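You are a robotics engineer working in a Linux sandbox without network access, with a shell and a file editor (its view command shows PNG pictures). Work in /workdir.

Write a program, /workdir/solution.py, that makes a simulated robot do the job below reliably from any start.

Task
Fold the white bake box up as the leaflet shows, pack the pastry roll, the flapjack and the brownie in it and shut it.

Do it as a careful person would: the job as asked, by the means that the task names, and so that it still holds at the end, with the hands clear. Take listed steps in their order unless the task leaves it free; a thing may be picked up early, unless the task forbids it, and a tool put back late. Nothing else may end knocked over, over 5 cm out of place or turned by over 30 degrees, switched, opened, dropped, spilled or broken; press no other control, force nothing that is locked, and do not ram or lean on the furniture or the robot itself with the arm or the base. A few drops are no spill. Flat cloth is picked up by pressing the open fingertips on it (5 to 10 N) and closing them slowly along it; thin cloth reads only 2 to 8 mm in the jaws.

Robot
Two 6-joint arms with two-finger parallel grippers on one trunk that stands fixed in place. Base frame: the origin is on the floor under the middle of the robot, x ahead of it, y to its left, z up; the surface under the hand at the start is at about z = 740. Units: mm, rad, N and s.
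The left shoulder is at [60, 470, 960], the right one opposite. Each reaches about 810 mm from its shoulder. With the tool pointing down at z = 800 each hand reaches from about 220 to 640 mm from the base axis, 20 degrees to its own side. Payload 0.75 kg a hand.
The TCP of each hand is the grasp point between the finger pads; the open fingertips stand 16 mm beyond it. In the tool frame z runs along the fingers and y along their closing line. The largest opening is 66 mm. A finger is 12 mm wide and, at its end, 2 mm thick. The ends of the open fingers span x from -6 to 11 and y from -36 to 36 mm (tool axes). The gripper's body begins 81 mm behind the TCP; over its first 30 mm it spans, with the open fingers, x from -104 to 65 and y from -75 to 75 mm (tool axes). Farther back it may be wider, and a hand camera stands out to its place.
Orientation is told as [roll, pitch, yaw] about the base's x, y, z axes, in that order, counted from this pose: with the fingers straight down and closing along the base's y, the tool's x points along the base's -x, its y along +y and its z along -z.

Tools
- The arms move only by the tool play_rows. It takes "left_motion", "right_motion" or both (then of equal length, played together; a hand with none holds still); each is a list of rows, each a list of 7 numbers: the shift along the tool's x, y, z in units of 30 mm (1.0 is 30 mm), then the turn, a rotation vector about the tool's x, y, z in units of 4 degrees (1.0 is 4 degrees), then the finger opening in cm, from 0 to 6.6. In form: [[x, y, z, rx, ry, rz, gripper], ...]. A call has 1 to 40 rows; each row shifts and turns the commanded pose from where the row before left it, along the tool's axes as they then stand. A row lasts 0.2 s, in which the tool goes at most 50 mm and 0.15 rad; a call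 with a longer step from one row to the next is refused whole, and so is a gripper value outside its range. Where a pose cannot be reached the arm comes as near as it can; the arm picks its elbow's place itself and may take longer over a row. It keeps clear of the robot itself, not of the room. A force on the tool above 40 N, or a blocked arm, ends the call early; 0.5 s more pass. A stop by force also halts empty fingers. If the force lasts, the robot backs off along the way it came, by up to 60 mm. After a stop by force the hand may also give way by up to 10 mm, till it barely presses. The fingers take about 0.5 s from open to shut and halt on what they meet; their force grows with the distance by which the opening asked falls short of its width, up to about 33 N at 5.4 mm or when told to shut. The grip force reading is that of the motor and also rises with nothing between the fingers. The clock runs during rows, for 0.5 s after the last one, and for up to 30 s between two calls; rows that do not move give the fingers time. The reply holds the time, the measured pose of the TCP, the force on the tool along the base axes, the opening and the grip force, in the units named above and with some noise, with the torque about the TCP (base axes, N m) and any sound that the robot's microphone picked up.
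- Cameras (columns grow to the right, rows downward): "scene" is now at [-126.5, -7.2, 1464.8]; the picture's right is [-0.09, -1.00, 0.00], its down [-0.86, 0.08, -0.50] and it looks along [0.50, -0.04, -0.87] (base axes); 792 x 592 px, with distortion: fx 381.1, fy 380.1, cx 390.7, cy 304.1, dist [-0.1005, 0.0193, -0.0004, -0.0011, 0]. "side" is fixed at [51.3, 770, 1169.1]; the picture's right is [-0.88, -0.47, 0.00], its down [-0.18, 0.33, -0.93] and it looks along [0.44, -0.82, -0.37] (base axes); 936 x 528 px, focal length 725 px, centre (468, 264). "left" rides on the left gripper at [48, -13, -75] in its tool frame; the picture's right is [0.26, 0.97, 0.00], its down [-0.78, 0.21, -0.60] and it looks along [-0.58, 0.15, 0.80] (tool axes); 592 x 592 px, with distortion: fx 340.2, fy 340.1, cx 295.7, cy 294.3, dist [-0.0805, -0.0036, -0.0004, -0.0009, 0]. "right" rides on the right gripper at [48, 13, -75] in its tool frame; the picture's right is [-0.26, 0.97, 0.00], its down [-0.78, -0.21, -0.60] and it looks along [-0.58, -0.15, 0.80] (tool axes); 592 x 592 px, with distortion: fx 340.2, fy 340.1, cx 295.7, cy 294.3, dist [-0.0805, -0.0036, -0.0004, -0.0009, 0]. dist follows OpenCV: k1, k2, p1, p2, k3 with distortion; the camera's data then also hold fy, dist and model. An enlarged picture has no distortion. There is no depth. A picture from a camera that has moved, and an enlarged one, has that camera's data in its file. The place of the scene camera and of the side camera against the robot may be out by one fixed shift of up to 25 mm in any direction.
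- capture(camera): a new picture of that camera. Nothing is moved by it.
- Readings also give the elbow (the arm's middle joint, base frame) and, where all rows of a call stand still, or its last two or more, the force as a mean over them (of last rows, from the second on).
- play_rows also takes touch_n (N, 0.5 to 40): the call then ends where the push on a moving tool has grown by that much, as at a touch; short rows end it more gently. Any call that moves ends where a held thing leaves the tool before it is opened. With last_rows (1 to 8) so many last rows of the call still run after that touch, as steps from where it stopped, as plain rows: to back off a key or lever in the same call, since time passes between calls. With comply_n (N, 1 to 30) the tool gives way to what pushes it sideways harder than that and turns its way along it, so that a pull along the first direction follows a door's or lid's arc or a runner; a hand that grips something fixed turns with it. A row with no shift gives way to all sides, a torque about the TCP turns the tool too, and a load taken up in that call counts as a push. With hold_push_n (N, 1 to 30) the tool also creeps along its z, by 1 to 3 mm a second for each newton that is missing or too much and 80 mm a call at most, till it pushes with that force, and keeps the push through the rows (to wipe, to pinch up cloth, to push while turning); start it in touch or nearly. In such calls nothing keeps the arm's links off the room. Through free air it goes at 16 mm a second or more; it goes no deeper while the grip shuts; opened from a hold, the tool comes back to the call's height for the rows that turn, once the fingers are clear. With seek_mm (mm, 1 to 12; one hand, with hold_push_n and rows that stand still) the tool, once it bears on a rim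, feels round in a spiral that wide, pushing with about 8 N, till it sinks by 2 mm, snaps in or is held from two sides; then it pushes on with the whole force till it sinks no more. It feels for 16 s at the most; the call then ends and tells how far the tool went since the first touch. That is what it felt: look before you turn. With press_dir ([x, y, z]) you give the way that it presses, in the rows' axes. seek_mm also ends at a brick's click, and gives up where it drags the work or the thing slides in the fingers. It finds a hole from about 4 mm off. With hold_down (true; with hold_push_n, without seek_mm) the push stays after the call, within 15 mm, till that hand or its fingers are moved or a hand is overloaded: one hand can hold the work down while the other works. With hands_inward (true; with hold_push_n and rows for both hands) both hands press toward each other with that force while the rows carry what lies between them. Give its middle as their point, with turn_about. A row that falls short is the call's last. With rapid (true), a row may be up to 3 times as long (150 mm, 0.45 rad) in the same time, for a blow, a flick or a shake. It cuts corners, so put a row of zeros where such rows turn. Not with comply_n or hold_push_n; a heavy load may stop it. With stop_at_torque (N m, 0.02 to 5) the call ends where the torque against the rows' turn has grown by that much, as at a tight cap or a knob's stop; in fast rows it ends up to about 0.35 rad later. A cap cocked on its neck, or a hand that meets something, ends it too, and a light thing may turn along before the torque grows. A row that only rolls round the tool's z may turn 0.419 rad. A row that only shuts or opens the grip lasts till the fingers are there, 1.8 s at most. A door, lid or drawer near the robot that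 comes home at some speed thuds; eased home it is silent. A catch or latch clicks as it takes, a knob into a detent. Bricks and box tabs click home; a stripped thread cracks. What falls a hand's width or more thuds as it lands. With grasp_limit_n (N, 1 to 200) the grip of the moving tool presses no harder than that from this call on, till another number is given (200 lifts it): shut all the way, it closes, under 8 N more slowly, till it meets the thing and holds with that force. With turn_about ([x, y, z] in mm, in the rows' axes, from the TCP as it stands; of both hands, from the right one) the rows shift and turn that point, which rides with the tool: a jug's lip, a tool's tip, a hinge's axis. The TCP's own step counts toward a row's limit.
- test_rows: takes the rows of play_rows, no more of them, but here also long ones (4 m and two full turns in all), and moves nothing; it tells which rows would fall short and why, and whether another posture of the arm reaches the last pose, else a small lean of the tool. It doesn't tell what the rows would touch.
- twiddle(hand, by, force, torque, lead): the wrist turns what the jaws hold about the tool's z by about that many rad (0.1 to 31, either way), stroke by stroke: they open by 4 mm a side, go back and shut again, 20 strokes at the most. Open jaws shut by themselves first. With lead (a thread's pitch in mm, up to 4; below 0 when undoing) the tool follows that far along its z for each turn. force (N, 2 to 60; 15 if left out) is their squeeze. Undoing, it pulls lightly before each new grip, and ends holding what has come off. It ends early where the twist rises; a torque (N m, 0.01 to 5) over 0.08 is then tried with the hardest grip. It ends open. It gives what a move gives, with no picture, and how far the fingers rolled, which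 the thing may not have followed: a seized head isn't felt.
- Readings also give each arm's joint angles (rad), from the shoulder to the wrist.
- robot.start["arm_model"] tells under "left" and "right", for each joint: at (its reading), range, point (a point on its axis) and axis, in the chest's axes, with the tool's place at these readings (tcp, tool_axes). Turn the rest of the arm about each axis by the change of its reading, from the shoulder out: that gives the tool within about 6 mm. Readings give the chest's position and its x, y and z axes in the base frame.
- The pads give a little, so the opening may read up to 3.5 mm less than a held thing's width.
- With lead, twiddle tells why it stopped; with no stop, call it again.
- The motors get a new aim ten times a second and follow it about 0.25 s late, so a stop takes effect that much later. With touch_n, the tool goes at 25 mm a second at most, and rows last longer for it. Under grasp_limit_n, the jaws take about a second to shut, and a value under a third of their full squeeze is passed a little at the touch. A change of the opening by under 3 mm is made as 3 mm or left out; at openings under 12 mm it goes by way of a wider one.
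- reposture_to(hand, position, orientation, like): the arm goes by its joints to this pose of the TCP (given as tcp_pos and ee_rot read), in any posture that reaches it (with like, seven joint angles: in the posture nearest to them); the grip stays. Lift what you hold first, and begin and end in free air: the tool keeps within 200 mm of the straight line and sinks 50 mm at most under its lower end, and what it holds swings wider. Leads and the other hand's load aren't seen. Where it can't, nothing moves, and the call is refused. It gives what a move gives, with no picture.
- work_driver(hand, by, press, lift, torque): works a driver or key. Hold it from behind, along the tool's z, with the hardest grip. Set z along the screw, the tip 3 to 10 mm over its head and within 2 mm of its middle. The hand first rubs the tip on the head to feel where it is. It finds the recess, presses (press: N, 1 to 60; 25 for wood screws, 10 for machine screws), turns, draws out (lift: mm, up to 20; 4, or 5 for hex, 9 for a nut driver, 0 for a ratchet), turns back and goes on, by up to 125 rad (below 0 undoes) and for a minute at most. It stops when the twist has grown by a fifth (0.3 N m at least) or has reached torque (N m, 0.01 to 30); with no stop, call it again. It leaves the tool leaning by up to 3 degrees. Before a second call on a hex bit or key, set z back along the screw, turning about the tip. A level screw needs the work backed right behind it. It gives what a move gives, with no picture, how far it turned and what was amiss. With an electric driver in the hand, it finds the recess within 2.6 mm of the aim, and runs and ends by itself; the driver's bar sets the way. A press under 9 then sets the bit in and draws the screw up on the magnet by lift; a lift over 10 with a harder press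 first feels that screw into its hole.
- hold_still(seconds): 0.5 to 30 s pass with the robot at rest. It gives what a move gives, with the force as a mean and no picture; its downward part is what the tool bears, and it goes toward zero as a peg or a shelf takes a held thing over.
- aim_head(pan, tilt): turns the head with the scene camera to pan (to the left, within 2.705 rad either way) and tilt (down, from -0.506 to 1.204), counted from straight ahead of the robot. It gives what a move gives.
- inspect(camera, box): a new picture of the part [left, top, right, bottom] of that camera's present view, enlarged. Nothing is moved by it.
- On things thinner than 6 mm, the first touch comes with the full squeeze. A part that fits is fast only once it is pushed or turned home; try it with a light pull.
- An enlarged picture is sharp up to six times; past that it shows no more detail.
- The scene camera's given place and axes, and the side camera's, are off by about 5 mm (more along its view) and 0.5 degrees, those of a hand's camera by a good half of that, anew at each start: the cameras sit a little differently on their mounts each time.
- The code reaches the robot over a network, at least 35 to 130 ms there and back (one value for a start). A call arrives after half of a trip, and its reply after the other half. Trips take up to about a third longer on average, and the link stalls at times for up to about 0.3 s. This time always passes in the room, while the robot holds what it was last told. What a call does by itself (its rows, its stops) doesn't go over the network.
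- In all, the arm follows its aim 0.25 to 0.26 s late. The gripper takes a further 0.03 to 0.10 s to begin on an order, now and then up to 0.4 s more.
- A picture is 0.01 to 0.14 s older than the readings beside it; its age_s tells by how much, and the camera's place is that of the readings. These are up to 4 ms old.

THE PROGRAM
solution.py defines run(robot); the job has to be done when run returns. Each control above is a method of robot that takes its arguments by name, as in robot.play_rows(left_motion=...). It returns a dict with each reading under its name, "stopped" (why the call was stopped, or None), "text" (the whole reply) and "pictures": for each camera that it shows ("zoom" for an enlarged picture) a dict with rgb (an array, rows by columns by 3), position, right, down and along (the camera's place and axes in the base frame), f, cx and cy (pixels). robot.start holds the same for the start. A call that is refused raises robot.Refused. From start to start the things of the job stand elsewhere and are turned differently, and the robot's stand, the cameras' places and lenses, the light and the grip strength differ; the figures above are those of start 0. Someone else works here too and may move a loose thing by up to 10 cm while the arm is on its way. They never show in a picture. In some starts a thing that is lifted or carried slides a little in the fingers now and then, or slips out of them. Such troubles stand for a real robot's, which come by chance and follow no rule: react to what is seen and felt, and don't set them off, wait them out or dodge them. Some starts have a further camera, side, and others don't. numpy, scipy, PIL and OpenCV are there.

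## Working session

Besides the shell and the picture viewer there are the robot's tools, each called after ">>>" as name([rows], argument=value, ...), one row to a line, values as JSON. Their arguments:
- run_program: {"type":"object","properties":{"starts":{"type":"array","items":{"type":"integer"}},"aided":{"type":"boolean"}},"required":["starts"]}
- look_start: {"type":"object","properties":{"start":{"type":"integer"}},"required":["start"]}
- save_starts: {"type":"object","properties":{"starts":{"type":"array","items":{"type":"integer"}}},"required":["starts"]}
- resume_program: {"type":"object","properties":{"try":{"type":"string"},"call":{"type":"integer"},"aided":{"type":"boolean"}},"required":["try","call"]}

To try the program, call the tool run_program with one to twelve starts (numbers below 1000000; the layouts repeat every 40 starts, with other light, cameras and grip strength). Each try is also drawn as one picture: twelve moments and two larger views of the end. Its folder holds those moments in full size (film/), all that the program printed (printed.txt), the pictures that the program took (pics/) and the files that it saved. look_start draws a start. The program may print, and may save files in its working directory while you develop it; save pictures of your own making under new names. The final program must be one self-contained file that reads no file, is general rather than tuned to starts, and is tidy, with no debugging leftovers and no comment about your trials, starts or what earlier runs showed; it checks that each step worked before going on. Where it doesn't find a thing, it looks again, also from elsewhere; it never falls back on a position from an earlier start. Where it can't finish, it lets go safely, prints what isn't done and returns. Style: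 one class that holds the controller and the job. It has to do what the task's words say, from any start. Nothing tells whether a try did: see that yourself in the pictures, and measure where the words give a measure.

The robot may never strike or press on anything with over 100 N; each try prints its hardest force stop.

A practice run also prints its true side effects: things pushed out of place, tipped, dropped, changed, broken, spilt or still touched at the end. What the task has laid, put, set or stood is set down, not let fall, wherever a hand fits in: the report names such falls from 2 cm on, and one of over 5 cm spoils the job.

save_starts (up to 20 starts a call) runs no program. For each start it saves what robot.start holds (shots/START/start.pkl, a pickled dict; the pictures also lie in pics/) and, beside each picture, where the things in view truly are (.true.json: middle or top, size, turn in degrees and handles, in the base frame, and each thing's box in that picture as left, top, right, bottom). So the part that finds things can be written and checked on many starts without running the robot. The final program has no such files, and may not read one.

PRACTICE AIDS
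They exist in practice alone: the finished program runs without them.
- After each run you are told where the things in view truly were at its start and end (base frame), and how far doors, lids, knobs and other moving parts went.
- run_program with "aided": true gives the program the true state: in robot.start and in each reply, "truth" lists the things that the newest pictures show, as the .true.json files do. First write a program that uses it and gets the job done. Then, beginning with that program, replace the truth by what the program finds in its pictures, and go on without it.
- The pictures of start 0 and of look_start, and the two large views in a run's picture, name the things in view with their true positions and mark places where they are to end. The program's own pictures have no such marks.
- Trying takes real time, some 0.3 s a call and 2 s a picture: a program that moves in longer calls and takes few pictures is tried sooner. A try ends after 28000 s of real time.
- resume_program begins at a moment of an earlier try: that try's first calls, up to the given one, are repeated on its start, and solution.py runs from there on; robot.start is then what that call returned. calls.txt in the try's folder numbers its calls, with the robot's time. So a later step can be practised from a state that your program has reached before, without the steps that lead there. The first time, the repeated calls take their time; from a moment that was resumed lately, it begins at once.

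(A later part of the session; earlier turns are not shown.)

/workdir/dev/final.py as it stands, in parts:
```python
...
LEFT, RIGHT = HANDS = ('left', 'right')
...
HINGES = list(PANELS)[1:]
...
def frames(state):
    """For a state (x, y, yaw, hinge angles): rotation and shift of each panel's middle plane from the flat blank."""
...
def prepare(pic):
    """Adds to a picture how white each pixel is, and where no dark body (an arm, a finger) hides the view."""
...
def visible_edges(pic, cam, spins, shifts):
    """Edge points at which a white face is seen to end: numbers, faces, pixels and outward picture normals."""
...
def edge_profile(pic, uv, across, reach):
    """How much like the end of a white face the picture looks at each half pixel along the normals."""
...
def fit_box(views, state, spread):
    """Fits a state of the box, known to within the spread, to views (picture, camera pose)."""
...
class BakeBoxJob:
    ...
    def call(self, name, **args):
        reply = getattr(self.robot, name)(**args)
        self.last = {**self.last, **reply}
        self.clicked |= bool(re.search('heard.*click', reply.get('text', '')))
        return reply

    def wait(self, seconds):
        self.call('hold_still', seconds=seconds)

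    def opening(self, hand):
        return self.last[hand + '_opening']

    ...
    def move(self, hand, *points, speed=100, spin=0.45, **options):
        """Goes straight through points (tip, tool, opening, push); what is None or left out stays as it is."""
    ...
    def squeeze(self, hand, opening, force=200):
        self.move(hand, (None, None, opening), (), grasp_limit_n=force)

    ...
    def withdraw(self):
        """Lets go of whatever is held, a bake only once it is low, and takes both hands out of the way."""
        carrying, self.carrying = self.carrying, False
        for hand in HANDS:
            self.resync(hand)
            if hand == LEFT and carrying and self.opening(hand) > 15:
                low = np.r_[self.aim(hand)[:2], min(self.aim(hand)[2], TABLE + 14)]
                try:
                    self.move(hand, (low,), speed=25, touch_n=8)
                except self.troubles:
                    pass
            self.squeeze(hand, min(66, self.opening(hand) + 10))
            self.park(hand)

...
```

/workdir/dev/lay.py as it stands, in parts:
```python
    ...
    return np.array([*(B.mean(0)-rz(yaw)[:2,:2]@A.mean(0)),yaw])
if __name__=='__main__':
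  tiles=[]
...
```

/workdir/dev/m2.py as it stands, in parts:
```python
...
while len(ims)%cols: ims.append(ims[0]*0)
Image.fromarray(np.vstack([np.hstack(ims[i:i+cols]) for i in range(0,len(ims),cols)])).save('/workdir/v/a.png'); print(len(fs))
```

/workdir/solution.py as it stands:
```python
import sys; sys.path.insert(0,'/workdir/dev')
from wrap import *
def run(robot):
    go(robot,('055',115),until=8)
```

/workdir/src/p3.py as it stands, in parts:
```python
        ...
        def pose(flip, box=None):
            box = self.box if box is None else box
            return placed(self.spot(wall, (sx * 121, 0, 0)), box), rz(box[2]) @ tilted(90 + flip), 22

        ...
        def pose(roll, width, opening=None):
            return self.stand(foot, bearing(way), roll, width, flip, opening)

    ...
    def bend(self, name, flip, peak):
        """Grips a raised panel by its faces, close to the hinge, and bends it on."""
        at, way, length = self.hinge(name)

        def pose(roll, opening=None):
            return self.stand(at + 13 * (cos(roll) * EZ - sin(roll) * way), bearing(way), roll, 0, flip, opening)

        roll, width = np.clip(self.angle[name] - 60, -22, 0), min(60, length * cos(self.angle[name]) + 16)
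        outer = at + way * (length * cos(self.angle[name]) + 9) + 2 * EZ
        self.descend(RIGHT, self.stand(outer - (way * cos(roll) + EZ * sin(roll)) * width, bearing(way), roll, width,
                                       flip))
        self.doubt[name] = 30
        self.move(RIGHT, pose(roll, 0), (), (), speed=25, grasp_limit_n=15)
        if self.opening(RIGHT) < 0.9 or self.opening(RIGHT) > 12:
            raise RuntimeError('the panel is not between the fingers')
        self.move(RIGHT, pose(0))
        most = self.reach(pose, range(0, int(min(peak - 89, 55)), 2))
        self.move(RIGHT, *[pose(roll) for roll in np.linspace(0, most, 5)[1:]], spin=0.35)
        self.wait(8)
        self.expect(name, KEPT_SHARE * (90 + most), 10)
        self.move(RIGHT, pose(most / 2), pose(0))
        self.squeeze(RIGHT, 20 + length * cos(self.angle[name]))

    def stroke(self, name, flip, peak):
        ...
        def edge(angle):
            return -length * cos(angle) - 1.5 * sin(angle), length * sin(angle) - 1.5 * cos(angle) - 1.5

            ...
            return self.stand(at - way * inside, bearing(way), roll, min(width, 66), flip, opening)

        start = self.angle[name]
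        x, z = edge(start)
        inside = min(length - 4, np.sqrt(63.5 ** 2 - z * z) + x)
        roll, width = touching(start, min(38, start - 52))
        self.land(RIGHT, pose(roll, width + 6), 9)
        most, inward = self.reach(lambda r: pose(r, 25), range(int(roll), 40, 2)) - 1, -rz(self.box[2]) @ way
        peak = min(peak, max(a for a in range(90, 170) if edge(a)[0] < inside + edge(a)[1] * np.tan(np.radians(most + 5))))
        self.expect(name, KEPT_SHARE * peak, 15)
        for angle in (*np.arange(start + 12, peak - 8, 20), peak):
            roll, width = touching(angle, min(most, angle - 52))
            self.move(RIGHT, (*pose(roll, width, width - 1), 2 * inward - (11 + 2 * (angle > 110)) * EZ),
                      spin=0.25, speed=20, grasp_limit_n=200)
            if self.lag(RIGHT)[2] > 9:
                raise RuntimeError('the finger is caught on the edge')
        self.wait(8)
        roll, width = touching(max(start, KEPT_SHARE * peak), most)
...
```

```bash
cd /workdir && cat dev/wrap.py go.sh lg build.sh
```

```text
"""Development wrapper: logs estimates against the truth, saves marks to resume from."""
import sys, pickle, time, traceback, os
sys.path.insert(0,'/workdir/dev')
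from final import *
import final
np.set_printoptions(precision=0,suppress=True,linewidth=200)
TRUE={'front':'front wall','top':'wall top','inner':'inner wall','back':'back wall','lid':'lid','flap':'lid flap','left wing':'left lid wing','right wing':'right lid wing'}
ABBR={n:''.join(w[0] for w in n.split()).upper() if ' ' in n else n[:2] for n in HINGES}
def fmt(v): return ','.join(f'{x:.0f}' for x in v)
class Lab(BakeBoxJob):
    first=0; until=99; verbose=()
    def __init__(self,robot):
        super().__init__(robot); self.calls=0; self.known={}; self.shown={}; self.step=0; self.file=open('log.txt','w'); self.looks=[]; self.depth=[]; self.pending=[]
    def note(self,s): print(f'[{self.calls}] {s}',file=self.file,flush=True)
    def call(self,name,**a):
        self.calls+=1
        try: r=super().call(name,**a)
        except self.robot.Refused as e: self.note(f'REFUSED {name} {str(e)[:200]}'); raise
        self.known.update({t['name']:t for t in r.get('truth',[])})
        for l in r.get('text','').split('\n'):
            if re.search('heard|short|reach',l): self.note('  <> '+l[:200])
        h='left' if 'left_motion' in a or a.get('hand')=='left' else 'right'
        if name in('play_rows','reposture_to'):
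            with open('trace.txt','a') as f: print(self.calls,name[:4],h[0],len(a.get(h+'_motion',())),'q',np.round(self.read_joints(h),3).tolist(),'sent-q',np.round((self.sent[h]-self.read_joints(h))*1000).astype(int).tolist(),'F',fmt(self.last[h+'_contact_force']),'T',self.last[h+'_wrist_torque'],file=f)
        if r.get('stopped'): self.note('  STOP '+str(r['stopped'])[:200])
        return r
    def tang(self,n):
        t=self.known.get('white bake box '+TRUE.get(n,n)); return np.nan if t is None else t['now']
    def true_box(self):
        T={t['name']:t for t in self.last.get('truth',[])}
        if 'white bake box' not in T: return None
        b=T['white bake box']; A=[(0,0)]; B=[b['centre'][:2]]
        for k,v in {'right side':(-91.5,0),'left side':(91.5,0),'front wall':(0,74),'back wall':(0,-74)}.items():
            if 'white bake box '+k in T: A.append(v); B.append(T['white bake box '+k]['pivot'][:2])
        A=np.array(A,float);B=np.array(B,float); a=A-A.mean(0); bb=B-B.mean(0)
        yaw=np.degrees(np.arctan2((a[:,0]*bb[:,1]-a[:,1]*bb[:,0]).sum(),(a*bb).sum())) if len(A)>1 else b['yaw']-180
        return np.array([*(B.mean(0)-rz(yaw)[:2,:2]@A.mean(0)),yaw+wrap(b['yaw']-yaw,180)/2])
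    def say(self,tag,*hands,every=False):
        s=tag+':'; b=self.true_box()
        if b is not None:
            d=self.box-b; s+=f" box {fmt(b)} err {d[0]:.0f},{d[1]:.0f},{wrap(d[2]):.1f}"+(f" TILT{self.known['white bake box']['tilt']}" if self.known['white bake box']['tilt'] else '')
        else: s+=f' est {fmt(self.box)}'
        for n in HINGES:
            t,e=self.tang(n),self.angle[n]
            if np.isnan(t):
                if abs(e-self.shown.get(n,0))>1.5: s+=f' {ABBR[n]}({e:.0f})'; self.shown[n]=e
            elif abs(t-self.shown.get(n,0))>1.5 or (not hands and abs(t-e)>4) or (every and abs(t)>1):
                s+=f" {ABBR[n]}{t:.0f}"+(f"({e:.0f})" if not hands and abs(t-e)>1.5 else ''); self.shown[n]=t
        for h in hands:
            s+=f" | {h[0]} {fmt(self.local(self.aim(h)))} lag {fmt(self.lag(h)@rz(self.box[2]))} w{self.opening(h):.0f} g{self.last[h+'_finger_force']:.0f}"
        self.note(s)
    def play(self,hand,steps,**o):
        try: super().play(hand,steps,**o)
        finally:
            f=sys._getframe(1); names=[]
            while f and len(names)<3: names.append(f.f_code.co_name); f=f.f_back
            if 'settle' not in names: self.say('    ~'+'<'.join(n for n in names if n not in('move','inner','play')),hand)
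    def view(self,camera,*a):
        v=super().view(camera,*a)
        self.pending.append(({k:x for k,x in v[0].items() if k not in('white','clear','smooth','rgb')},v[1],cv2.imencode('.png',v[0]['rgb'])[1])); self.pending=self.pending[-3:]
        return v
    def fit(self,views,state,slack):
        r=super().fit(views,state,slack); self.shares=getattr(self,'shares',[])+[r[2]]; return r
    def look(self,*hinges,hand=None):
        self.pending=[]; self.shares=[]; before=self.state(); doubt=dict(self.doubt)
        ok=super().look(*hinges,hand=hand)
        self.say(f"  look{'' if ok else ' FAILED'} {' '.join(ABBR[h] for h in hinges)} {(hand or '')[:1]} {'/'.join(f'{s:.2f}'[1:] if s<.995 else '1' for s in self.shares)}")
        b=self.true_box()
        pickle.dump(dict(views=self.pending,before=before,doubt=doubt,hinges=hinges,hand=hand,after=self.state(),ok=ok,true=np.r_[self.box if b is None else b,[self.tang(n) for n in HINGES]]),open(f'look{self.calls}.pkl','wb'))
        return ok
    def colour_view(self,camera,*zoom):
        v=super().colour_view(camera,*zoom)
        pickle.dump(dict(view=self.pending[-1],tints=self.tints[camera],truth={n:self.known.get(n) for n in BAKES},state=self.state(),bakes=self.bakes),open(f'colour{self.calls}.pkl','wb'))
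        return v
    def find_bakes(self,wanted):
        try: super().find_bakes(wanted)
        finally:
            s='  bakes'
            for n,p in self.bakes.items():
                s+=f' {n[:2]} {fmt(self.local(placed(ZERO,p))[:2])},{wrap(p[2]-self.box[2]-90,180):.0f}'; t=self.known.get(n)
                if t: s+=f" (err {fmt(p[:2]-t['centre'][:2])},{wrap(p[2]-t['yaw'],90 if n=='brownie' else 180):.0f}"+(f" tilt {t['tilt']}" if t['tilt']>3 else '')+')'
            self.note(s)
    def adjust(self,matches,fingers):
        super().adjust(matches,fingers)
        self.note('  calib '+' '.join(f"{m['pic']['camera'][0]}{len(m['points'])}" for m in matches)+' fingers '+str([len(f['points']) for f in fingers.values()]))
        for h in fingers: self.note(f"   {h} off {np.round(np.degrees(self.offset[h]),1).tolist()} cam {np.round(self.cam_error[h][:3],1).tolist()}")
        self.say(f"   scene {fmt(self.cam_error['scene'][:3])}")
    def mark(self):
        d={k:v for k,v in self.__dict__.items() if k not in('robot','file','troubles','pending','first','until')}
        d['last']={k:v for k,v in self.last.items() if k!='pictures'}
        d['scene']=self.scene and {k:v for k,v in self.scene.items() if k not in('white','clear','smooth','tints','unhidden')}
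        if d['scene']: d['scene']['rgb']=np.zeros(self.scene['rgb'].shape[:2]+(0,),np.uint8)
        pickle.dump(d,open(f'mark{self.calls}.pkl','wb'))
    def restore(self,run,call):
        import glob
        self.__dict__.update(pickle.load(open(glob.glob(f'/workdir/runs/{run}*/mark{call}.pkl')[0],'rb'))); self.first=self.step
    def insist(self,done,act,tries=4):
        def logged():
            self.mark(); self.note(f'* try ({getattr(act,"__qualname__","").replace("BakeBoxJob.","").split(".")[0]})')
            try: act()
            except self.troubles as e: self.note(f'TROUBLE {e}'); raise
        return super().insist(done,logged,tries)
    def steps(self):
        def logged(k,name,f):
            def g():
                self.step=k; self.mark(); self.note(f"=== {k} {name} t={self.last['time']:.0f}"); f(); self.say('= end',every=True)
            return name,g
        return [logged(k,*s) for k,s in enumerate(super().steps()) if self.first<=k<=self.until]
def go(robot,resume=None,until=99,cls=Lab):
    j=cls(robot)
    if resume: j.restore(*resume)
    j.until=until
    final.print=lambda s:None if s.startswith('done') else print(f'[{j.calls}]',s)
    try: j.work()
    except Exception: traceback.print_exc(file=sys.stdout)
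    print('ended at step',j.step,'call',j.calls,'time',j.last['time'])
#!/bin/sh
# go.sh [args of go]: dev solution
cd /workdir; ./build.sh >/dev/null || exit 1
printf "import sys; sys.path.insert(0,'/workdir/dev')\nfrom wrap import *\ndef run(robot):\n    go(robot$1)\n" > solution.py
#!/bin/sh
# lg RUN [from] [to] [v]: log lines between calls; v also shows moves
f=$(ls -d /workdir/runs/$1* | tail -1)/log.txt
awk -v a=${2:-0} -v b=${3:-99999} -v v=${4:-q} '{n=substr($1,2)+0; if(n>=a&&n<=b&&(v=="v"||index($0,"    ~")==0)) print}' $f | sed 's/   */ /g'
#!/bin/sh
cd /workdir; cat src/p1.py src/p2.py src/p3.py > dev/final.py; python -c "import sys; sys.path.insert(0,'dev'); import final" && wc -l dev/final.py
```

```bash
cd /workdir && ./lg 056 60 160 v; echo ......; ./lg 056 288 330 v
```

```text
[115] === 3 fold up the nearer side t=257
[115] * try (crease)
[116] ~descend<bend: box 445,-234,-32 err -5,-1,-0.1 | r -115,0,16 lag 1,-0,1 w55 g0
[117] ~bend<act: box 459,-245,-33 err -19,11,1.2 | r -96,-0,15 lag 1,-1,-0 w17 g0
[117] TROUBLE the panel is not between the fingers
[119] ~squeeze<withdraw: box 460,-245,-33 err -20,11,1.3 RS41 | l -487,562,208 lag 1,0,1 w66 g0
[121] ~squeeze<withdraw: box 460,-245,-33 err -20,11,1.3 RS38 | r -93,-1,15 lag 0,-0,-1 w21 g0
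[122] ~rise<park: box 463,-247,-33 err -24,12,1.5 TILT6 fr-2 | r -93,-1,57 lag 0,0,1 w21 g0
[124] ~swing<park<withdraw: box 465,-249,-33 err -26,15,1.2 fr0 | r 53,-350,210 lag 1,0,2 w66 g0
[126] look RS .94/.94/.94: box 465,-249,-33 err -5,0,-0.2
[126] * try (crease)
[128] ~swing<travel<hover: box 466,-249,-33 err -5,0,-0.2 | r -116,0,80 lag 2,1,0 w66 g0
[130] look r .92/.92: box 466,-249,-33 err -5,-1,-0.3
[131] ~descend<bend: box 466,-249,-33 err -5,-1,-0.3 | r -115,-0,16 lag 0,1,2 w56 g0
[132] ~bend<act: box 476,-260,-31 err -16,9,-2.1 TILT1 RS44 | r -96,-0,15 lag 1,0,2 w12 g1
[132] TROUBLE the panel is not between the fingers
[134] ~squeeze<withdraw: box 474,-259,-32 err -13,9,-1.2 RS59 | l -524,552,211 lag 0,1,0 w66 g0
[136] ~squeeze<withdraw: box 477,-264,-31 err -17,13,-2.2 TILT1 RS45 | r -89,1,20 lag -0,-1,-1 w13 g0
[137] ~rise<park: box 478,-267,-31 err -18,16,-2.4 TILT8 fr-2 RS42 | r -89,1,57 lag 1,-3,1 w13 g0
[139] ~swing<park<withdraw: box 477,-266,-31 err -17,16,-2.4 fr0 RS38 | r 36,-347,210 lag 1,2,3 w66 g0
[141] look RS .94/.94/.94: box 477,-266,-31 err -5,0,0.1
[141] * try (crease)
[143] ~swing<travel<hover: box 477,-266,-31 err -5,0,0.1 | r -116,0,80 lag 0,-2,1 w66 g0
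[145] look r .92/.92: box 477,-266,-31 err -6,-0,-0.0
[146] ~descend<bend: box 477,-266,-31 err -6,-0,-0.0 | r -114,-0,15 lag 1,-1,1 w55 g0
[147] ~bend<act: box 487,-273,-30 err -15,7,-0.7 RS46 | r -96,0,15 lag 1,1,-0 w12 g2
[148] ~bend<act: box 480,-268,-30 err -9,2,-0.8 RS85 | r -91,-0,16 lag 4,2,4 w3 g16
[149] ~bend<act: box 473,-265,-30 err -2,-1,-0.9 RS138 RFE-3 RBE-3 | r -81,-0,11 lag 2,2,4 w3 g16
[151] ~bend<act: box 475,-266,-31 err -4,0,-0.1 RS90 RFE-1 RBE-1 | r -91,0,16 lag 2,3,5 w2 g15
[152] ~squeeze<bend: box 475,-266,-31 err -4,0,-0.1 RS82 | r -91,0,16 lag 1,1,3 w25 g0
[153] ~rise<travel: box 475,-266,-31 err -4,0,-0.1 | r -91,0,80 lag 1,0,0 w25 g0
[154] ~swing<travel<hover: box 475,-266,-31 err -4,0,-0.1 | r -116,0,80 lag 1,1,2 w66 g0
[156] look RS r .83/.83/.83: box 475,-266,-31 err -6,-1,0.0
[156] = end: box 475,-266,-31 err -6,-1,0.0 RS82 RFE-1 RBE-1
[156] === 4 turn the box square t=360
[156] * try (place)
[157] ~rise<travel: box 475,-266,-31 err -6,-1,0.0 | r -115,2,85 lag 1,1,2 w66 g0
[158] ~swing<travel<hover: box 475,-266,-31 err -6,-1,0.0 | r -95,0,85 lag 1,-1,1 w22 g0
[160] look r .78/.78: box 475,-266,-31 err -6,-1,-0.1
......
[288] ~swing<travel<hover: box 369,-234,-2 err -5,3,-0.1 | r 117,-0,80 lag -2,-2,-3 w66 g0
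[290] look LS r .70/.70/.33/.70/.69/.69: box 369,-234,-2 err -9,3,-0.1
[290] * try (crease)
[290] * try (place)
[291] ~rise<travel: box 369,-234,-2 err -9,3,-0.1 | r 120,0,85 lag -2,-1,-3 w66 g0
[293] ~swing<travel<hover: box 369,-234,-2 err -9,3,-0.1 | r -96,-0,85 lag -1,1,-0 w22 g0
[295] look r .70/.69/.34/.70/.70: box 369,-234,-2 err -9,2,-0.1
[296] ~descend<carry_box: box 369,-234,-2 err -9,2,-0.1 | r -96,-0,31 lag -1,0,-1 w22 g0
[297] ~squeeze<carry_box: box 366,-234,-1 err -6,2,-0.5 | r -96,-0,31 lag 1,-1,-2 w3 g14
[298] ~carry_box<<lambda>: box 388,-238,-0 err -27,6,-1.6 RS90 | r -66,-5,31 lag -4,-2,-2 w2 g17
[299] ~squeeze<carry_box: box 388,-238,-0 err 2,3,0.2 RS82 | r -96,-0,31 lag -4,-1,-2 w22 g0
[300] ~rise<park: box 388,-238,-0 err 2,3,0.2 | r -96,-0,76 lag -1,1,-2 w22 g0
[302] ~swing<park<survey: box 388,-238,-0 err 2,3,0.1 | r -90,-325,210 lag -0,-1,0 w66 g0
[304] look .70/.72: box 388,-238,-0 err -8,2,-0.4
[306] ~swing<travel<hover: box 388,-238,-0 err -8,2,-0.3 | r 117,0,80 lag -1,-0,-2 w66 g0
[308] look r .71/.71: box 388,-238,-0 err -8,3,-0.3
[309] ~descend<bend: box 388,-238,-0 err -8,3,-0.3 | r 116,-0,16 lag 2,-1,-0 w59 g0
[310] ~bend<act: box 365,-240,1 err 15,5,-1.5 | r 96,-0,15 lag 0,1,-2 w19 g0
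[310] TROUBLE the panel is not between the fingers
[312] ~squeeze<withdraw: box 366,-239,1 err 14,3,-1.2 LS41 | l -70,744,204 lag -0,-1,-0 w66 g0
[314] ~squeeze<withdraw: box 365,-239,1 err 15,3,-1.3 LS34 | r 97,1,18 lag -2,-1,-4 w20 g0
[315] ~rise<park: box 359,-239,1 err 21,3,-1.6 | r 97,1,77 lag -1,-2,-1 w20 g0
[318] ~swing<park<withdraw: box 359,-239,1 err 21,3,-1.6 | r -77,-325,210 lag 1,0,1 w66 g0
[320] look LS .37/.69/.69/.42/.69/.70: box 359,-239,1 err -8,2,-0.2 LS34(19)
[320] * try (crease)
[320] * try (place)
[322] ~swing<travel<hover: box 359,-239,1 err -9,2,-0.2 | r -96,0,85 lag 0,-0,-1 w22 g0
[324] look r .71/.71: box 359,-239,1 err -9,2,-0.3 LS34(21)
[325] ~descend<carry_box: box 359,-239,1 err -9,2,-0.3 | r -96,0,31 lag -1,-2,-0 w22 g0
[326] ~squeeze<carry_box: box 354,-239,1 err -4,2,-0.3 RS88 | r -96,0,31 lag 1,-3,-1 w2 g17
[327] ~carry_box<<lambda>: box 389,-238,0 err -39,1,0.8 RS90 | r -56,3,31 lag -3,-3,-1 w2 g16
[328] ~squeeze<carry_box: box 390,-238,0 err 0,3,0.0 RS82 | r -96,0,31 lag -2,-3,-1 w22 g0
[329] ~rise<park: box 390,-238,0 err 0,3,0.0 | r -96,0,77 lag -2,-2,-2 w22 g0
```

```bash
cd /workdir && cat dev/job.py
```

```text
from lab import *
from model import *
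DN=np.array([0,0,-1.]); Z3=np.zeros(3); h='right'
TRUE={'front':'front wall','top':'wall top','inner':'inner wall','back':'back wall','lid':'lid','flap':'lid flap','left wing':'left lid wing','right wing':'right lid wing'}
ABBR={n:''.join(w[0] for w in n.split()).upper() if ' ' in n else n[:2] for n in NAMES}
SEEN=set(); SHOWN={}; PICS=[]
class Job(Lab):
    def __init__(self,robot):
        super().__init__(robot); self.angle={n:0. for n in NAMES[1:]}; self.doubt={n:0. for n in NAMES[1:]}; self.known={}
    def call(self,name,**a):
        r=super().call(name,**a)
        for l in r.get('text','').split('\n'):
            k=re.sub(r'[-\d.]+','',l)[:40]
            if not re.match(r'(time|left_|right_|chest|head)',l) and (k not in SEEN or re.search('sound|heard|short|reach',l)): SEEN.add(k); print(f'  <{self.calls}>',l[:200])
        self.known.update(self.truth()); return r
    def tang(self,n):
        k='white bake box '+TRUE.get(n,n); t=self.truth().get(k); return np.nan if t is None else t['now']
    def say(self,tag,*hands):
        s=f'[{self.calls}] {tag}:'
        if 'white bake box' in self.truth():
            b=self.true_box(); d=self.box-b; s+=f" box {b[0]:.0f},{b[1]:.0f},{np.degrees(b[2]):.0f} t{self.truth()['white bake box']['tilt']} err {d[0]:.0f},{d[1]:.0f},{(np.degrees(d[2])+180)%360-180:.1f}"
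        s+=' '+' '.join(f"{ABBR[n]}{self.tang(n):.0f}"+(f"({self.angle[n]:.0f})" if not abs(self.tang(n)-self.angle[n])<2.5 else '') for n in NAMES[1:] if abs(self.tang(n)-SHOWN.get(n,0))>1.5 or (tag=='survey' and abs(self.angle[n])>3))
        SHOWN.update({n:self.tang(n) for n in NAMES[1:] if abs(self.tang(n)-SHOWN.get(n,0))>1.5})
        for k in hands:
            p,R=self.pose(k); a,_=self.aim(k); B=rz(self.box[2])
            s+=f" | tip {(B.T@(p-self.world([0,0,0]))).round()} e {(B.T@(p-a)).round()} w{self.last[k+'_opening']:.0f} g{self.last[k+'_finger_force']:.0f}"
        print(s)
    def op(self,hand=h): return self.last[hand+'_opening']
    def wait(self,s): self.call('hold_still',seconds=s)
    def up(self,z=75,hand=h):
        tip=self.aim(hand)[0]; self.move(hand,(np.r_[tip[:2],max(tip[2],TABLE+z)],None,None,Z3),speed=120)
    def state(self): return np.r_[self.box,list(self.angle.values())]
    def family(self,name): return [name]+[m for n in NAMES[1:] if PANELS[n][0]==name for m in self.family(n)]
    def expect(self,name,angle,doubt=10.): self.angle[name],self.doubt[name]=angle,doubt
    def measure(self,pics,slack=6.,scan=()):
        views=[(p,self.cam_pose(p)) for p in pics]; state=self.state(); before=state.copy()
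        spread=np.r_[slack,slack,slack/130,list(self.doubt.values())]
        if scan:
            state[:3]=fit_box(views,state,spread)[0][:3]
            for name in scan:
                k=[2+INDEX[name]]; group=[INDEX[n] for n in self.family(name)]; tried=np.arange(0,121,2.)/len(k)
                sc=[sum(edge_score(p,c,np.where(np.isin(np.arange(len(state)),k),a,state),group) for p,c in views)-abs(a-state[k[0]])/40 for a in tried]
                state[k]=tried[np.argmax(sc)]; spread[k]=4
        state,error,sought,found=fit_box(views,state,spread)
        PICS.append(dict(pics=[{k:v for k,v in p.items() if k not in('white','clear','smooth')} for p in pics],cams=[v[1] for v in views],before=before,after=state,spread=spread,truth=self.truth(),call=self.calls))
        good=found.sum()>max(25,0.45*sought.sum())
        if good:
            self.box=state[:3]
            for n,a,e in zip(NAMES[1:],state[3:],error[3:]): self.angle[n]=a; self.doubt[n]=min(self.doubt[n],max(2*e,2.))
        else: print('  poor fit',self.calls,found.sum(),sought.sum())
        return good
    def survey(self,*scan,tag='survey'):
        self.up(); self.swing(h,np.array([300.,-560,950]),DOWN,66); self.resync(h); pic=self.snap('scene',(0,-60,10),290)
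        if not self.measure([pic],10,scan):
            self.box=find_box(pic,self.cam_pose(pic),self.state(),self.box[2]+np.radians(np.arange(-40,41,4)))[0]; self.measure([pic],8,scan)
        self.say(tag)
    def peek(self,*scan,hand=h):
        pic=self.picture(hand); return self.measure([pic],5,scan) or self.measure([pic],15,scan)
    def stand(self,pivot,azimuth,roll,w,grip=None,flip=0):
        out=rz(self.box[2]+D(azimuth))@[np.cos(D(roll)),0,np.sin(D(roll))]
        return self.world(pivot)+out*w/2,self.tool(azimuth-90+flip,roll,azimuth+180),w if grip is None else grip
    def best_flip(self,poses,hand=h):
        def cost(f):
            q=None;c=0
            for p in poses(f):
                q=self.solve(hand,p[0],p[1],q)
                if q is None: return 1e9
                c=max(c,abs(q[5]))
            return c
        return min((0,180),key=cost)
    def hover(self,pose,*scan,high=72,hand=h):
        for _ in range(2):
            tip,R,g=pose()[:3]; self.up(high,hand); self.swing(hand,np.r_[tip[:2],max(TABLE+high+8,tip[2]+15)],R,g)
            if self.peek(*scan,hand=hand): return
            self.survey(*scan)
    def land(self,pose,press=7):
        tip,R,g=pose
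        self.move(h,(np.r_[tip[:2],self.aim(h)[0][2]],R,g),(tip+[0,0,7],),speed=70); self.settle(h)
        self.move(h,(tip,),(None,None,None,press*DN),speed=20)
    def reach(self,pose,rolls,hand=h):
        q=self.goal[hand]; best=None
        for r in rolls:
            n=self.solve(hand,*pose(r)[:2],q)
            if n is None or (best is not None and np.abs(n-q).max()>0.25): break
            best,q=r,n
        return best
    def hinge(self,name):
        _,at,way,shape=PANELS[name]; u=np.array([*way,0.]); L=54.8 if name=='top' else max((np.array(shape)-at)@way)
        return np.array([at[0],-210 if 'wing' in name else at[1],3.]),u,np.degrees(np.arctan2(u[1],u[0])),L
    def bent(self,name): return self.angle[name]+(self.angle['inner'] if name=='top' else 0)
    def tbent(self,name): return self.tang(name)+(self.tang('inner') if name=='top' else 0)
    def set_bent(self,name,a,doubt=10):
        self.expect(name,a,doubt)
    def lift(self,name,goal=34):
        """edge pinch cycles till the panel stands at the goal"""
        o,u,azimuth,L=self.hinge(name); scan=(); misses=0
        for attempt in range(6):
            def layout():
                a=self.bent(name); out=L*np.cos(D(a)); w0=min(66,out+19); gap=min(7.5,(w0-out)*0.5)
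                return a,w0,gap,o+u*(out+gap-w0),-np.degrees(3/w0)+(0,-0.8,0.8)[misses%3]
            a,w0,gap,P,r0=layout()
            f=self.best_flip(lambda f:[self.stand(P,azimuth,r,w,flip=f) for r,w in((0,66),(25,50),(35,40))])
            S=lambda r,w,g=None:self.stand(P,azimuth,r,w,g,f)
            self.hover(lambda:S(r0,w0),*scan); scan=(name,); a,w0,gap,P,r0=layout(); U=rz(self.box[2])@u
            if a>=goal: return f
            A=lambda:f" {self.tbent(name):.0f}/{self.op():.0f}/{self.last['right_finger_force']:.0f}"
            log=f'{name} est {a:.0f} true {self.tbent(name):.0f}'
            self.land(S(r0,w0),8); limit=(34 if name=="top" else 20) if a<6 else self.reach(lambda r:S(r,40),range(0,54,2))-2
            load=lambda r:(10.5+2*np.sin(D(r)))*DN-3*U
            self.move(h,S(r0,w0-gap,w0-gap-7),(None,),(None,None,None,9*DN-3*U),grasp_limit_n=8); log+=f' limit {limit} pinch'+A(); w=self.op()
            holds=lambda:self.last['right_finger_force']>2
            if holds():
                self.move(h,(*S(3,w,w-7),load(0)),S(7,w,w-7),spin=0.1 if a<6 else 0.2); log+=A(); r=7
                while holds() and r<limit:
                    r=min(r+15,limit); w=self.op(); self.move(h,(*S(r,w-2,w-9),load(r)),spin=0.22); log+=A()
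                if holds(): self.wait(4)
                w=self.op(); self.set_bent(name,0.55*(a+1.2*r)-4)
                self.move(h,(*S(r/2,w,w-4),7*DN)); self.move(h,(None,None,w0),(None,),grasp_limit_n=200); self.move(h,(*S(0,w0),Z3))
            else:
                self.move(h,(None,None,w0,Z3),grasp_limit_n=200)
            misses+=self.bent(name)<6
            print(log,'rest',A())
        raise RuntimeError('not lifted')
    def grab(self,name,f,s=13):
        o,u,azimuth,L=self.hinge(name); a=self.bent(name); r=float(np.clip(a-60,-24,0))
        def F(r,g=0): return self.stand(np.array([*o[:2],1.5])+(rz(D(azimuth))@[-np.sin(D(r)),0,np.cos(D(r))])*s,azimuth,r,0,g,f)
        self.F=F; w=min(60,L*np.cos(D(a))+14); A=o+u*(L*np.cos(D(a))+8)+[0,0,2]
        tip,R,_=self.stand(A-(u*np.cos(D(r))+EZ*np.sin(D(r)))*w,azimuth,r,w,flip=f)
        self.move(h,(np.r_[tip[:2],self.aim(h)[0][2]],R,w),(tip,),speed=70); self.say(f'astride {r:.0f}',h)
        self.move(h,F(r),(None,),(None,),speed=25,grasp_limit_n=15); self.say('shut',h)
        self.move(h,F(0)); self.say('upright',h)
    def overbend(self,top=54,hold=8):
        F=self.F; top=self.reach(F,range(0,top+1,2))
        self.move(h,*[F(r) for r in np.linspace(0,top,5)[1:]],spin=0.35); self.say(f'over {top}',h); self.wait(hold)
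        self.move(h,F(top/2),F(0))
    def let_go(self):
        self.move(h,(None,None,30),(None,),grasp_limit_n=200); self.up()
    def carry(self,target):
        tip,R=self.aim(h); local=rz(self.box[2]).T@(tip-self.world(Z3)); Rl=rz(self.box[2]).T@R
        self.move(h,(self.world(local,target),rz(target[2])@Rl),speed=80,spin=0.3); self.box=np.array(target,float); self.say('carried',h)
    def side(self,s,target=None):
        name='left side' if s>0 else 'right side'
        self.grab(name,self.lift(name))
        if target is not None: self.carry(target)
        self.overbend(); self.let_go(); self.expect(name,80); self.expect(name[:-4]+'front ear',0,2); self.expect(name[:-4]+'back ear',0,2); self.survey(name)
    def leaning(self,hand,tip,lean,spin=0):
        d=SHOULDER[hand]-tip; az=np.arctan2(d[1],d[0])
        return rz(az+np.pi)@ry(-D(lean))@rz(D(spin))@DOWN
    def pin(self,at,lean=33,press=9):
        l='left'; tip=self.world(at); R=self.leaning(l,tip,lean)
        self.up(75,l); self.swing(l,tip+[0,0,75],R,0); self.move(l,(tip+[0,0,9],)); self.settle(l)
        self.move(l,(tip+[0,0,2],),(None,None,None,press*DN),speed=20,grasp_limit_n=10); self.say('pin',l)
    def unpin(self,park=True):
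        l='left'; self.move(l,(None,None,None,Z3)); self.up(90,l)
        if park: self.park(l)
    def ear(self,sx,sy,top=153):
        n=('left' if sx>0 else 'right'); name=n+(' front' if sy>0 else ' back')+' ear'
        def E(b,side,f,g=None):
            a=D(side); u=np.array([sx*np.cos(a),0,np.sin(a)]); m=np.array([-sx*np.sin(a),0,np.cos(a)])
            e=np.cos(D(b))*np.array([0,sy,0])+np.sin(D(b))*m
            return self.world(np.array([sx*91.5,sy*70.7,1.5])+u*34+e*36),self.tool(-90*sy+sx*sy*b+f),g
        a=self.angle[name]; f=self.best_flip(lambda f:[E(b,88,f) for b in np.linspace(a,top,6)])
        self.hover(lambda:E(a,self.angle[n+' side'],f,24))
        self.move(h,(np.r_[E(a,self.angle[n+' side'],f)[0][:2],self.aim(h)[0][2]],),E(a,self.angle[n+' side'],f),speed=70)
        self.move(h,(None,None,0),grasp_limit_n=5); self.say(f'ear {sx} {sy}',h)
        self.move(h,*[E(b,92,f) for b in np.linspace(a,top,11)[1:]]); self.say('top',h); self.wait(8)
        self.move(h,*[E(b,90,f) for b in np.linspace(top,92,5)[1:]]); self.move(h,(None,None,16),grasp_limit_n=200); self.up(); self.expect(name,90,5); self.say('rest')
    def inner_point(self,phi,top,inner,d,off=0.,x=0.):
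        v=lambda a:np.array([0,np.cos(D(a)),np.sin(D(a))])
        return np.array([x,74,1.5])+51.2*v(phi)+6.7*v(phi+top)+d*v(phi+top+inner)+off*v(phi+top+inner-90)
    def raise_front(self):
        l='left'; self.lift('top',20); top=self.angle['top']; self.say('survey')
        f=self.best_flip(lambda f:[self.stand((0,0,3),90,30,0,flip=f)])
        pose=lambda:self.stand((0,2,3),90,30,0,flip=f)
        self.hover(pose); self.land(pose(),10); self.say('pinned',h)
        def P(phi,top,d,off,lean,down=0):
            tip=self.world(self.inner_point(phi,top,0,d,off,-30)-down*EZ); return tip,self.leaning(l,tip,lean)
        tip,R=P(0,top,48,0,35,12); back=rz(self.box[2])@EY
        self.up(75,l); self.swing(l,tip+back*14+60*EZ,R,0); self.move(l,(tip+back*14,)); self.settle(l); self.say('behind',l)
        for p in ((0,top+4,48,0,35,12),(3,42,48,0,35,12),(15,45,48,0,36,12),(30,45,40,1.5,39,3),(45,45,37,1.5,43),(60,42,37,1.5,47),(75,40,37,1.5,51),(90,36,37,1.5,54),(97,34,37,1.5,55)):
            self.move(l,P(*p),speed=40,grasp_limit_n=10); self.say(f'{np.round(p[:2])}',l)
        self.snap('side',(0,70,50),130); self.wait(8)
        self.move(l,P(75,30,37,1.5,51),P(50,20,37,10,45),speed=60); self.up(130,l); self.park(l)
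        self.move(h,(None,None,None,Z3)); self.say('rest'); self.expect('front',53,8); self.expect('top',28,8); self.up(130); self.survey()
    def anchor(self,y=-100):
        pose=lambda:(self.world((0,y,3)),self.tool(90+f,25,-90),56)
        f=0; f=self.best_flip(lambda g:[(pose()[0],self.tool(90+g,25,-90))])
        tip,R,g=pose(); self.up(130); self.swing(h,tip+[0,0,110],R,g); self.land(pose(),10); self.say('anchored',h)
    def shift(self,target):
        a=D(self.angle['right side']); f=self.best_flip(lambda f:[(self.world((-91,0,25)),self.tool(90+f))])
        pose=lambda:(self.world((-91.5-24*np.cos(a),0,25)),self.tool(90+f),30)
        tip,R,g=pose(); self.up(130); self.swing(h,tip+[0,0,70],R,g); self.move(h,(tip,),speed=70); self.move(h,(None,None,0),grasp_limit_n=15); self.say('held',h)
        self.carry(target); self.let_go(); self.up(130); self.survey()
    def fold_over(self):
        l='left'; self.anchor(); phi,top=self.angle['front'],self.angle['top']
        def S(phi,top,inner,d=34,roll=0,w=0,off=1.5,g=None):
            R=rz(self.box[2])@ry(-D(22))@rx(-D(roll))@DOWN
            return self.world(self.inner_point(phi,top,inner,d,off+1.2,-15))+R[:,1]*w/2,R,w if g is None else g
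        tip,R,g=S(phi,top,0,35,42,0,14); self.resync(l); self.swing(l,tip+[0,0,70],R,g); self.move(l,(tip,)); self.settle(l)
        for p,load in (((phi,top,0,35,42),0),((70,top+9,0,35,32),0),((90,top+19,0,35,20),1),((91,70,0,35,8,48),3),((91,90,0,35,0,53),4),((90,96,16,35,0,52),4),((90,97,34,36,0,44),4),((90,97,50,37,0,34),4),((90,97,58,38,0,28),2)):
            self.move(l,(*S(*p),load*DN),speed=40,grasp_limit_n=200); self.say(f'{np.round(p[:3])}',l)
        self.snap('side',(0,50,30),130)
        self.move(l,(*S(90,90,90,36,0,10,0.3,0),Z3),(None,),(None,),speed=30); self.say('squeezed',l); self.snap('side',(0,50,30),130)
        self.wait(3); self.say('waited',l)
        self.move(l,(self.aim(l)[0]+[0,0,5],None,None,-4*DN),speed=20); self.say('pulled',l); self.move(l,(self.aim(l)[0]-[0,0,5],None,None,4*DN),speed=20); self.say('pushed',l)
        self.move(l,(None,None,24,Z3),(None,)); self.say('open',l)
        self.up(120,l); self.park(l); self.move(h,(None,None,None,Z3)); self.up(120)
        for n in ('front','top','inner'): self.expect(n,90,3)
        self.survey()
    def crease(self,name):
        self.grab(name,self.lift(name)); self.overbend(); self.let_go(); self.expect(name,80); self.survey(name)
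    def flatten(self,name,hold=8):
        o,u,azimuth,L=self.hinge(name); o=np.r_[o[:2],1.5]; a0=self.angle[name]
        f=self.best_flip(lambda f:[(self.world(o),self.tool(azimuth-90+f,l,azimuth)) for l in (0,30)])
        def P(a,r,lean,off=2.8): return self.world(o+(u*np.cos(D(a))+EZ*np.sin(D(a)))*r+(u*np.sin(D(a))-EZ*np.cos(D(a)))*off),self.tool(azimuth-90+f,lean,azimuth),0
        tip,R,g=P(a0,L-7,32,10); self.up(100); self.swing(h,tip+[0,0,50],R,g); self.move(h,(tip,),speed=70); self.settle(h)
        for a,r,lean,load in ((a0,L-7,32,0),(105,L-11,26,1),(125,L-14,18,2),(150,L-16,8,4),(176,L-16,0,8)):
            self.move(h,(*P(a,r,lean),load*DN),speed=30); self.say(f'flatten {a:.0f}',h)
        self.wait(hold); self.say('held',h); self.move(h,(*P(150,L-16,8),Z3),P(120,L-16,18),P(95,L-12,26,8),speed=40); self.up(100); self.expect(name,100); self.wait(5); self.say('rest')
    def lid_point(self,back,lid,r,depth=0.,x=0.):
        v=lambda a:np.array([0,-np.cos(D(a)),np.sin(D(a))])
        return np.array([x,-74,1.5])+51*v(back)+r*v(back+lid)+depth*v(back+lid+90)
    def stroke(self,name,peak,hold=8):
        o,u,azimuth,L=self.hinge(name)
        def edge(a): return -L*np.cos(D(a))-1.5*np.sin(D(a)),L*np.sin(D(a))-1.5*np.cos(D(a))-1.5
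        def layout():
            a0=self.angle[name]; x,z=edge(a0); return a0,min(L+3,np.sqrt(63.5**2-z*z)+x)
        def at(a,most):
            x,z=edge(a); far=np.hypot(p-x,z); slope=np.degrees(np.arctan2(z,p-x)); roll=most if a>120 else min(most,slope-np.degrees(np.arcsin(min(14/far,1))))
            by_edge=far*(np.cos(D(slope-roll))-0.095*np.sin(D(slope-roll))); by_tip=(p*np.sin(D(a))+1.5+1.5*np.cos(D(a)))/max(np.sin(D(a-roll)),0.1)
            return roll,by_edge if a<roll+85 else by_tip
        a0,p=layout(); f=self.best_flip(lambda f:[self.stand(o-u*p,azimuth,r,w,flip=f) for r,w in((10,66),(30,50),(40,30))])
        S=lambda r,w,g=None:self.stand(o-u*p,azimuth,r,w,g,f)
        self.hover(lambda:S(0,66),name); a0,p=layout(); r0,w0=at(a0,45); w0=min(66,w0+6)
        self.land(S(r0,w0),9); most=self.reach(lambda r:S(r,25),range(int(r0),47,2))-1; U=rz(self.box[2])@u
        log=f'{name} stroke est {a0:.0f} true {self.tang(name):.0f} p {p:.0f} most {most}'
        for a in [*np.arange(a0+12,peak-8,20),peak]:
            r,w=at(a,most); self.move(h,(*S(r,w,w-1),(11+3*(a>110))*DN-2*U),spin=0.25,speed=20,grasp_limit_n=200); log+=f" [{a:.0f} r{r:.0f} w{w:.0f}: {self.tang(name):.0f}/{self.op():.0f}/{self.last['right_finger_force']:.0f}]"
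        self.say(log,h); self.wait(hold); rest=0.59*peak; r,w=at(rest,most); w=min(66,w+7)
        self.move(h,(*S(r,w),6*DN),speed=30); self.move(h,(None,None,None,Z3)); self.up(); self.expect(name,rest,6); self.say('rest')
    def fold(self,name,peak):
        self.lift(name); self.stroke(name,peak)
    def raise_back(self):
        self.resync('left'); self.pin((-30,5,3),32,10); x=86.8+22*np.cos(D(self.angle['left wing']))
        def W(b,f): return self.world(self.lid_point(b,0,70,22,x)),self.tool(90+f,b-40,90)
        f=self.best_flip(lambda f:[W(b,f) for b in (0,40,74)])
        tip,R=W(0,f); self.up(110); self.swing(h,tip-R[:,2]*80,R,30); self.move(h,(tip,),speed=70); self.move(h,(None,None,0),grasp_limit_n=10); self.say('wing held',h)
        self.move(h,*[W(b,f) for b in np.linspace(0,74,11)],speed=60); self.say('back',h)
        self.wait(8); self.move(h,*[W(b,f) for b in np.linspace(74,44,5)],speed=60); self.move(h,(None,None,26),(None,),grasp_limit_n=200)
        tip,R=W(44,f); self.move(h,(tip-R[:,2]*90,)); self.up(230); self.unpin(); self.expect('back',43); self.survey('back')
    def shut(self):
        b0=self.angle['back']; l='left'; back=rz(self.box[2])@EY; f0=self.angle['flap']
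        stop=self.world((0,77,40)); R=self.tool(-90,48,90)
        self.resync(l); self.swing(l,stop+back*25+50*EZ,R,40); self.move(l,(stop+back*12,),(stop,),speed=50); self.settle(l); self.say('stop',l)
        def S(b,lid,r,lean,w=0,off=2.5,f=None): return self.stand(self.lid_point(b,lid,r,-off)-w*np.array([0,np.cos(D(lean)),np.sin(D(lean))]),90,lean,w,flip=flip if f is None else f)
        def B(lid,w=62):
            t=D(90-lid); return self.stand((0,-75.5,38),90,np.degrees(t+np.arcsin((1.5-1.5*np.sin(t)+14.5*np.cos(t))/w)),w,flip=flip)
        def F(lid,f,d,off=4.5):
            a=D(lid+f-90); p=self.lid_point(90,lid,138.2); d=min(d,(p[2]-63)/np.sin(a))
            return (self.world(p+d*np.array([0,np.cos(a),-np.sin(a)])+off*np.array([0,np.sin(a),np.cos(a)])),)
        flip=self.best_flip(lambda f:[S(b0,0,118,68,f=f),S(90,0,110,50,f=f),S(90,50,60,50,f=f),S(90,90,60,15,f=f)]); print('flip',flip)
        tip,R,g=S(b0,0,122,min(70,115-b0),0,22); self.swing(h,tip+rz(self.box[2])@[0,-60,40],R,g); self.move(h,(tip,)); self.settle(h)
        for p in ((b0,0,122,min(70,115-b0)),(70,0,114,62),(90,0,110,58),(90,12,106,56),(90,25,102,54),(90,48,90,45),(90,48,50,36),(90,48,50,36,62)):
            self.move(h,S(*p),speed=50,grasp_limit_n=200); self.say(f'shut {p[0]:.0f} {p[1]}',h)
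        for lid in (50,58):
            self.move(h,B(lid),speed=30); self.settle(h); self.say(f'backed {lid}',h)
        self.move(l,(stop+back*25,),(F(58,f0,29,18)[0]+back*15,),F(58,f0,29,12)); self.settle(l); self.snap('scene',(0,0,70),150)
        for f in np.linspace(f0,110,4):
            self.move(l,F(58,f,29),speed=30); self.say(f'flap {f:.0f}',l)
        self.snap('scene',(0,0,70),150)
        for lid,f,r in ((63,110,64),(68,110,70),(72,110,76),(76,110,81),(80,100,86)):
            self.move(l,F(lid,f,29),speed=30); self.move(h,B(r),speed=30); self.say(f'lid {lid}',l,h)
        self.snap('scene',(0,0,70),150)
        self.move(l,(self.aim(l)[0]+back*25+10*EZ,),speed=40); self.say('L off'); self.move(l,(self.aim(l)[0]+back*40+50*EZ,)); self.park(l)
        for lid in (90,):
            self.move(h,(*B(lid),5*DN),speed=30); self.say(f'shut {lid}',h)
        self.move(h,(None,None,None,8*DN)); self.say('pressed',h); self.wait(10); self.move(h,(None,None,None,Z3),(self.aim(h)[0]-6*back+8*EZ,),speed=20); self.up(200); self.say('released'); self.wait(10); self.say('later')
        self.swing(h,np.array([300.,-560,950]),DOWN,66); self.snap('scene',(0,0,40),150); self.say('end')
    def pack(self,name,x,y=-6):
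        l='left'; self.picture('scene'); t=self.known[name]; c=np.array(t['centre'],float); size=t['size']; a=D(t['yaw'])
        def tool(a,roll=0): return rz(a+np.pi)@ry(-D(30))@rx(D(roll))@DOWN
        far=lambda a:np.linalg.norm(c-216*tool(a)[:,2]-SHOULDER[l])
        a=min((a,a+np.pi),key=far); R=tool(a); down=(size[2]/2-9)/np.cos(D(30)); tip=c+R[:,2]*down
        self.up(100,l); self.swing(l,tip+[0,0,60],R,min(66,size[1]+20)); self.move(l,(tip+[0,0,30],)); self.settle(l); self.picture(l); self.move(l,(tip,),speed=40)
        self.move(l,(None,None,0),grasp_limit_n=5); self.say('grip '+name,l); w=self.op(l)
        self.move(l,(tip+[0,0,75],),speed=60); self.say('lifted',l); print(self.last['left_contact_force'])
        R=tool(self.box[2]+np.pi/2); tip=self.world((x,y,3+size[2]/2))+R[:,2]*down
        self.swing(l,tip+[0,0,75],R); self.move(l,(tip+[0,0,30],),speed=50); self.settle(l); self.move(l,(tip,),speed=25); self.say('down',l)
        self.move(l,(None,None,w+9),(None,)); self.move(l,(tip+[0,0,80],),speed=50); self.picture('scene'); self.where()
    def where(self):
        print('   ',[(n[:2],(rz(self.true_box()[2]).T@(np.array(t['centre'])-self.world(Z3,self.true_box()))).round().tolist(),round(t['yaw']-np.degrees(self.box[2])),t['tilt']) for n,t in self.truth().items() if n in('pastry roll','flapjack','brownie')] if 'white bake box' in self.truth() else 'no box')
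    def spread(self,x=-5,y=-6,w=52):
        l='left'; R=rz(self.box[2]-np.pi/2)@ry(-D(30))@DOWN; tip=self.world((x,y-6,12))
        self.move(l,(tip+[0,0,70],R,0),(tip+[0,0,25],),speed=60); self.settle(l); self.move(l,(tip,),speed=30); self.move(l,*[(None,None,g) for g in np.arange(4,w+1,4)]); self.say('spread',l)
        self.move(l,(None,None,w-10),(tip+[0,0,80],),speed=60); self.picture('scene'); self.where()
    def mark(self,name,hand=h):
        super().mark(name,hand); pickle.dump(PICS,open('pics.pkl','wb'))
```

```bash
cd /workdir && python - <<'E'
import re
s=open('src/p3.py').read()
s=s.replace("""        self.move(RIGHT, pose(roll, 0), (), (), speed=25, grasp_limit_n=15)
        if self.opening(RIGHT) < 0.9 or self.opening(RIGHT) > 12:
            raise RuntimeError('the panel is not between the fingers')
        self.move(RIGHT, pose(0))
""","""        self.move(RIGHT, pose(roll, 0), (), (), speed=25, grasp_limit_n=15)
        self.wait(1)
        self.move(RIGHT, pose(0))
        if not 0.9 < self.opening(RIGHT) < 9:
            raise RuntimeError('the panel is not between the fingers')
""")
s=s.replace("""        peak = min(peak, max(a for a in range(90, 170) if edge(a)[0] < inside + edge(a)[1] * np.tan(np.radians(most + 5))))
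""","""        slant = np.tan(np.radians(most + 5))
        peak = min(peak, max(a for a in range(90, 170) if edge(a)[0] < inside + edge(a)[1] * slant))
""")
open('src/p3.py','w').write(s)
s=open('src/p2.py').read()
s=s.replace("self.squeeze(hand, min(66, self.opening(hand) + 10))","self.squeeze(hand, min(66, self.opening(hand) + (10 if hand == LEFT else 28)))")
open('src/p2.py','w').write(s)
E
cat > dev/ov.py <<'E'
"""ov.py RUN call [call..]: overlay of model edges (green seen / red not) at the fitted state on saved looks"""
import sys,glob,pickle; sys.path.insert(0,'/workdir/dev')
from final import *
def load(run,call):
    d=pickle.load(open(glob.glob(f'/workdir/runs/{run}*/look{call}.pkl')[0],'rb'))
    views=[]
    for pic,cam,png in d['views']:
        pic=dict(pic); pic['rgb']=cv2.imdecode(png,1); views.append((prepare(pic),cam))
    return d,views
def draw(view,state,width=700):
    pic,cam=view
    im=np.ascontiguousarray(pic['rgb'][...,::-1]); k=width/im.shape[1]; im=cv2.resize(im,None,fx=k,fy=k,interpolation=cv2.INTER_CUBIC)
    which,_,uv,across=visible_edges(pic,cam,*frames(state))
    m=np.clip(edge_profile(pic,uv,across,2.5).max(1)/0.5,0,1) if len(uv) else []
    for p,x in zip(uv,m): cv2.circle(im,tuple(int(round(c*k*4)) for c in p),5,(0,200,0) if x>0.5 else (0,0,255),-1,cv2.LINE_AA,2)
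    return im
def sheet(ims,cols,path='/workdir/v/a.png'):
    H=max(i.shape[0] for i in ims); ims=[np.pad(i,((0,H-i.shape[0]),(0,0),(0,0))) for i in ims]
    while len(ims)%cols: ims.append(ims[0]*0)
    cv2.imwrite(path,np.vstack([np.hstack(ims[i:i+cols]) for i in range(0,len(ims),cols)]))
if __name__=='__main__':
    ims=[]
    for c in sys.argv[2:]:
        d,views=load(sys.argv[1],c.rstrip('sh'))
        st=d['after'] if d['ok'] else d['before']
        for v in views:
            if c[-1]=='s' and v[0]['camera']!='scene' or c[-1]=='h' and v[0]['camera']=='scene': continue
            ims.append(draw(fit_box([v],st,np.r_[1,1,.5,np.zeros(len(HINGES))])[1][0],st))
    sheet(ims,2)
E
./build.sh; python dev/ov.py 056 308 320
```

```text
1576 dev/final.py
```

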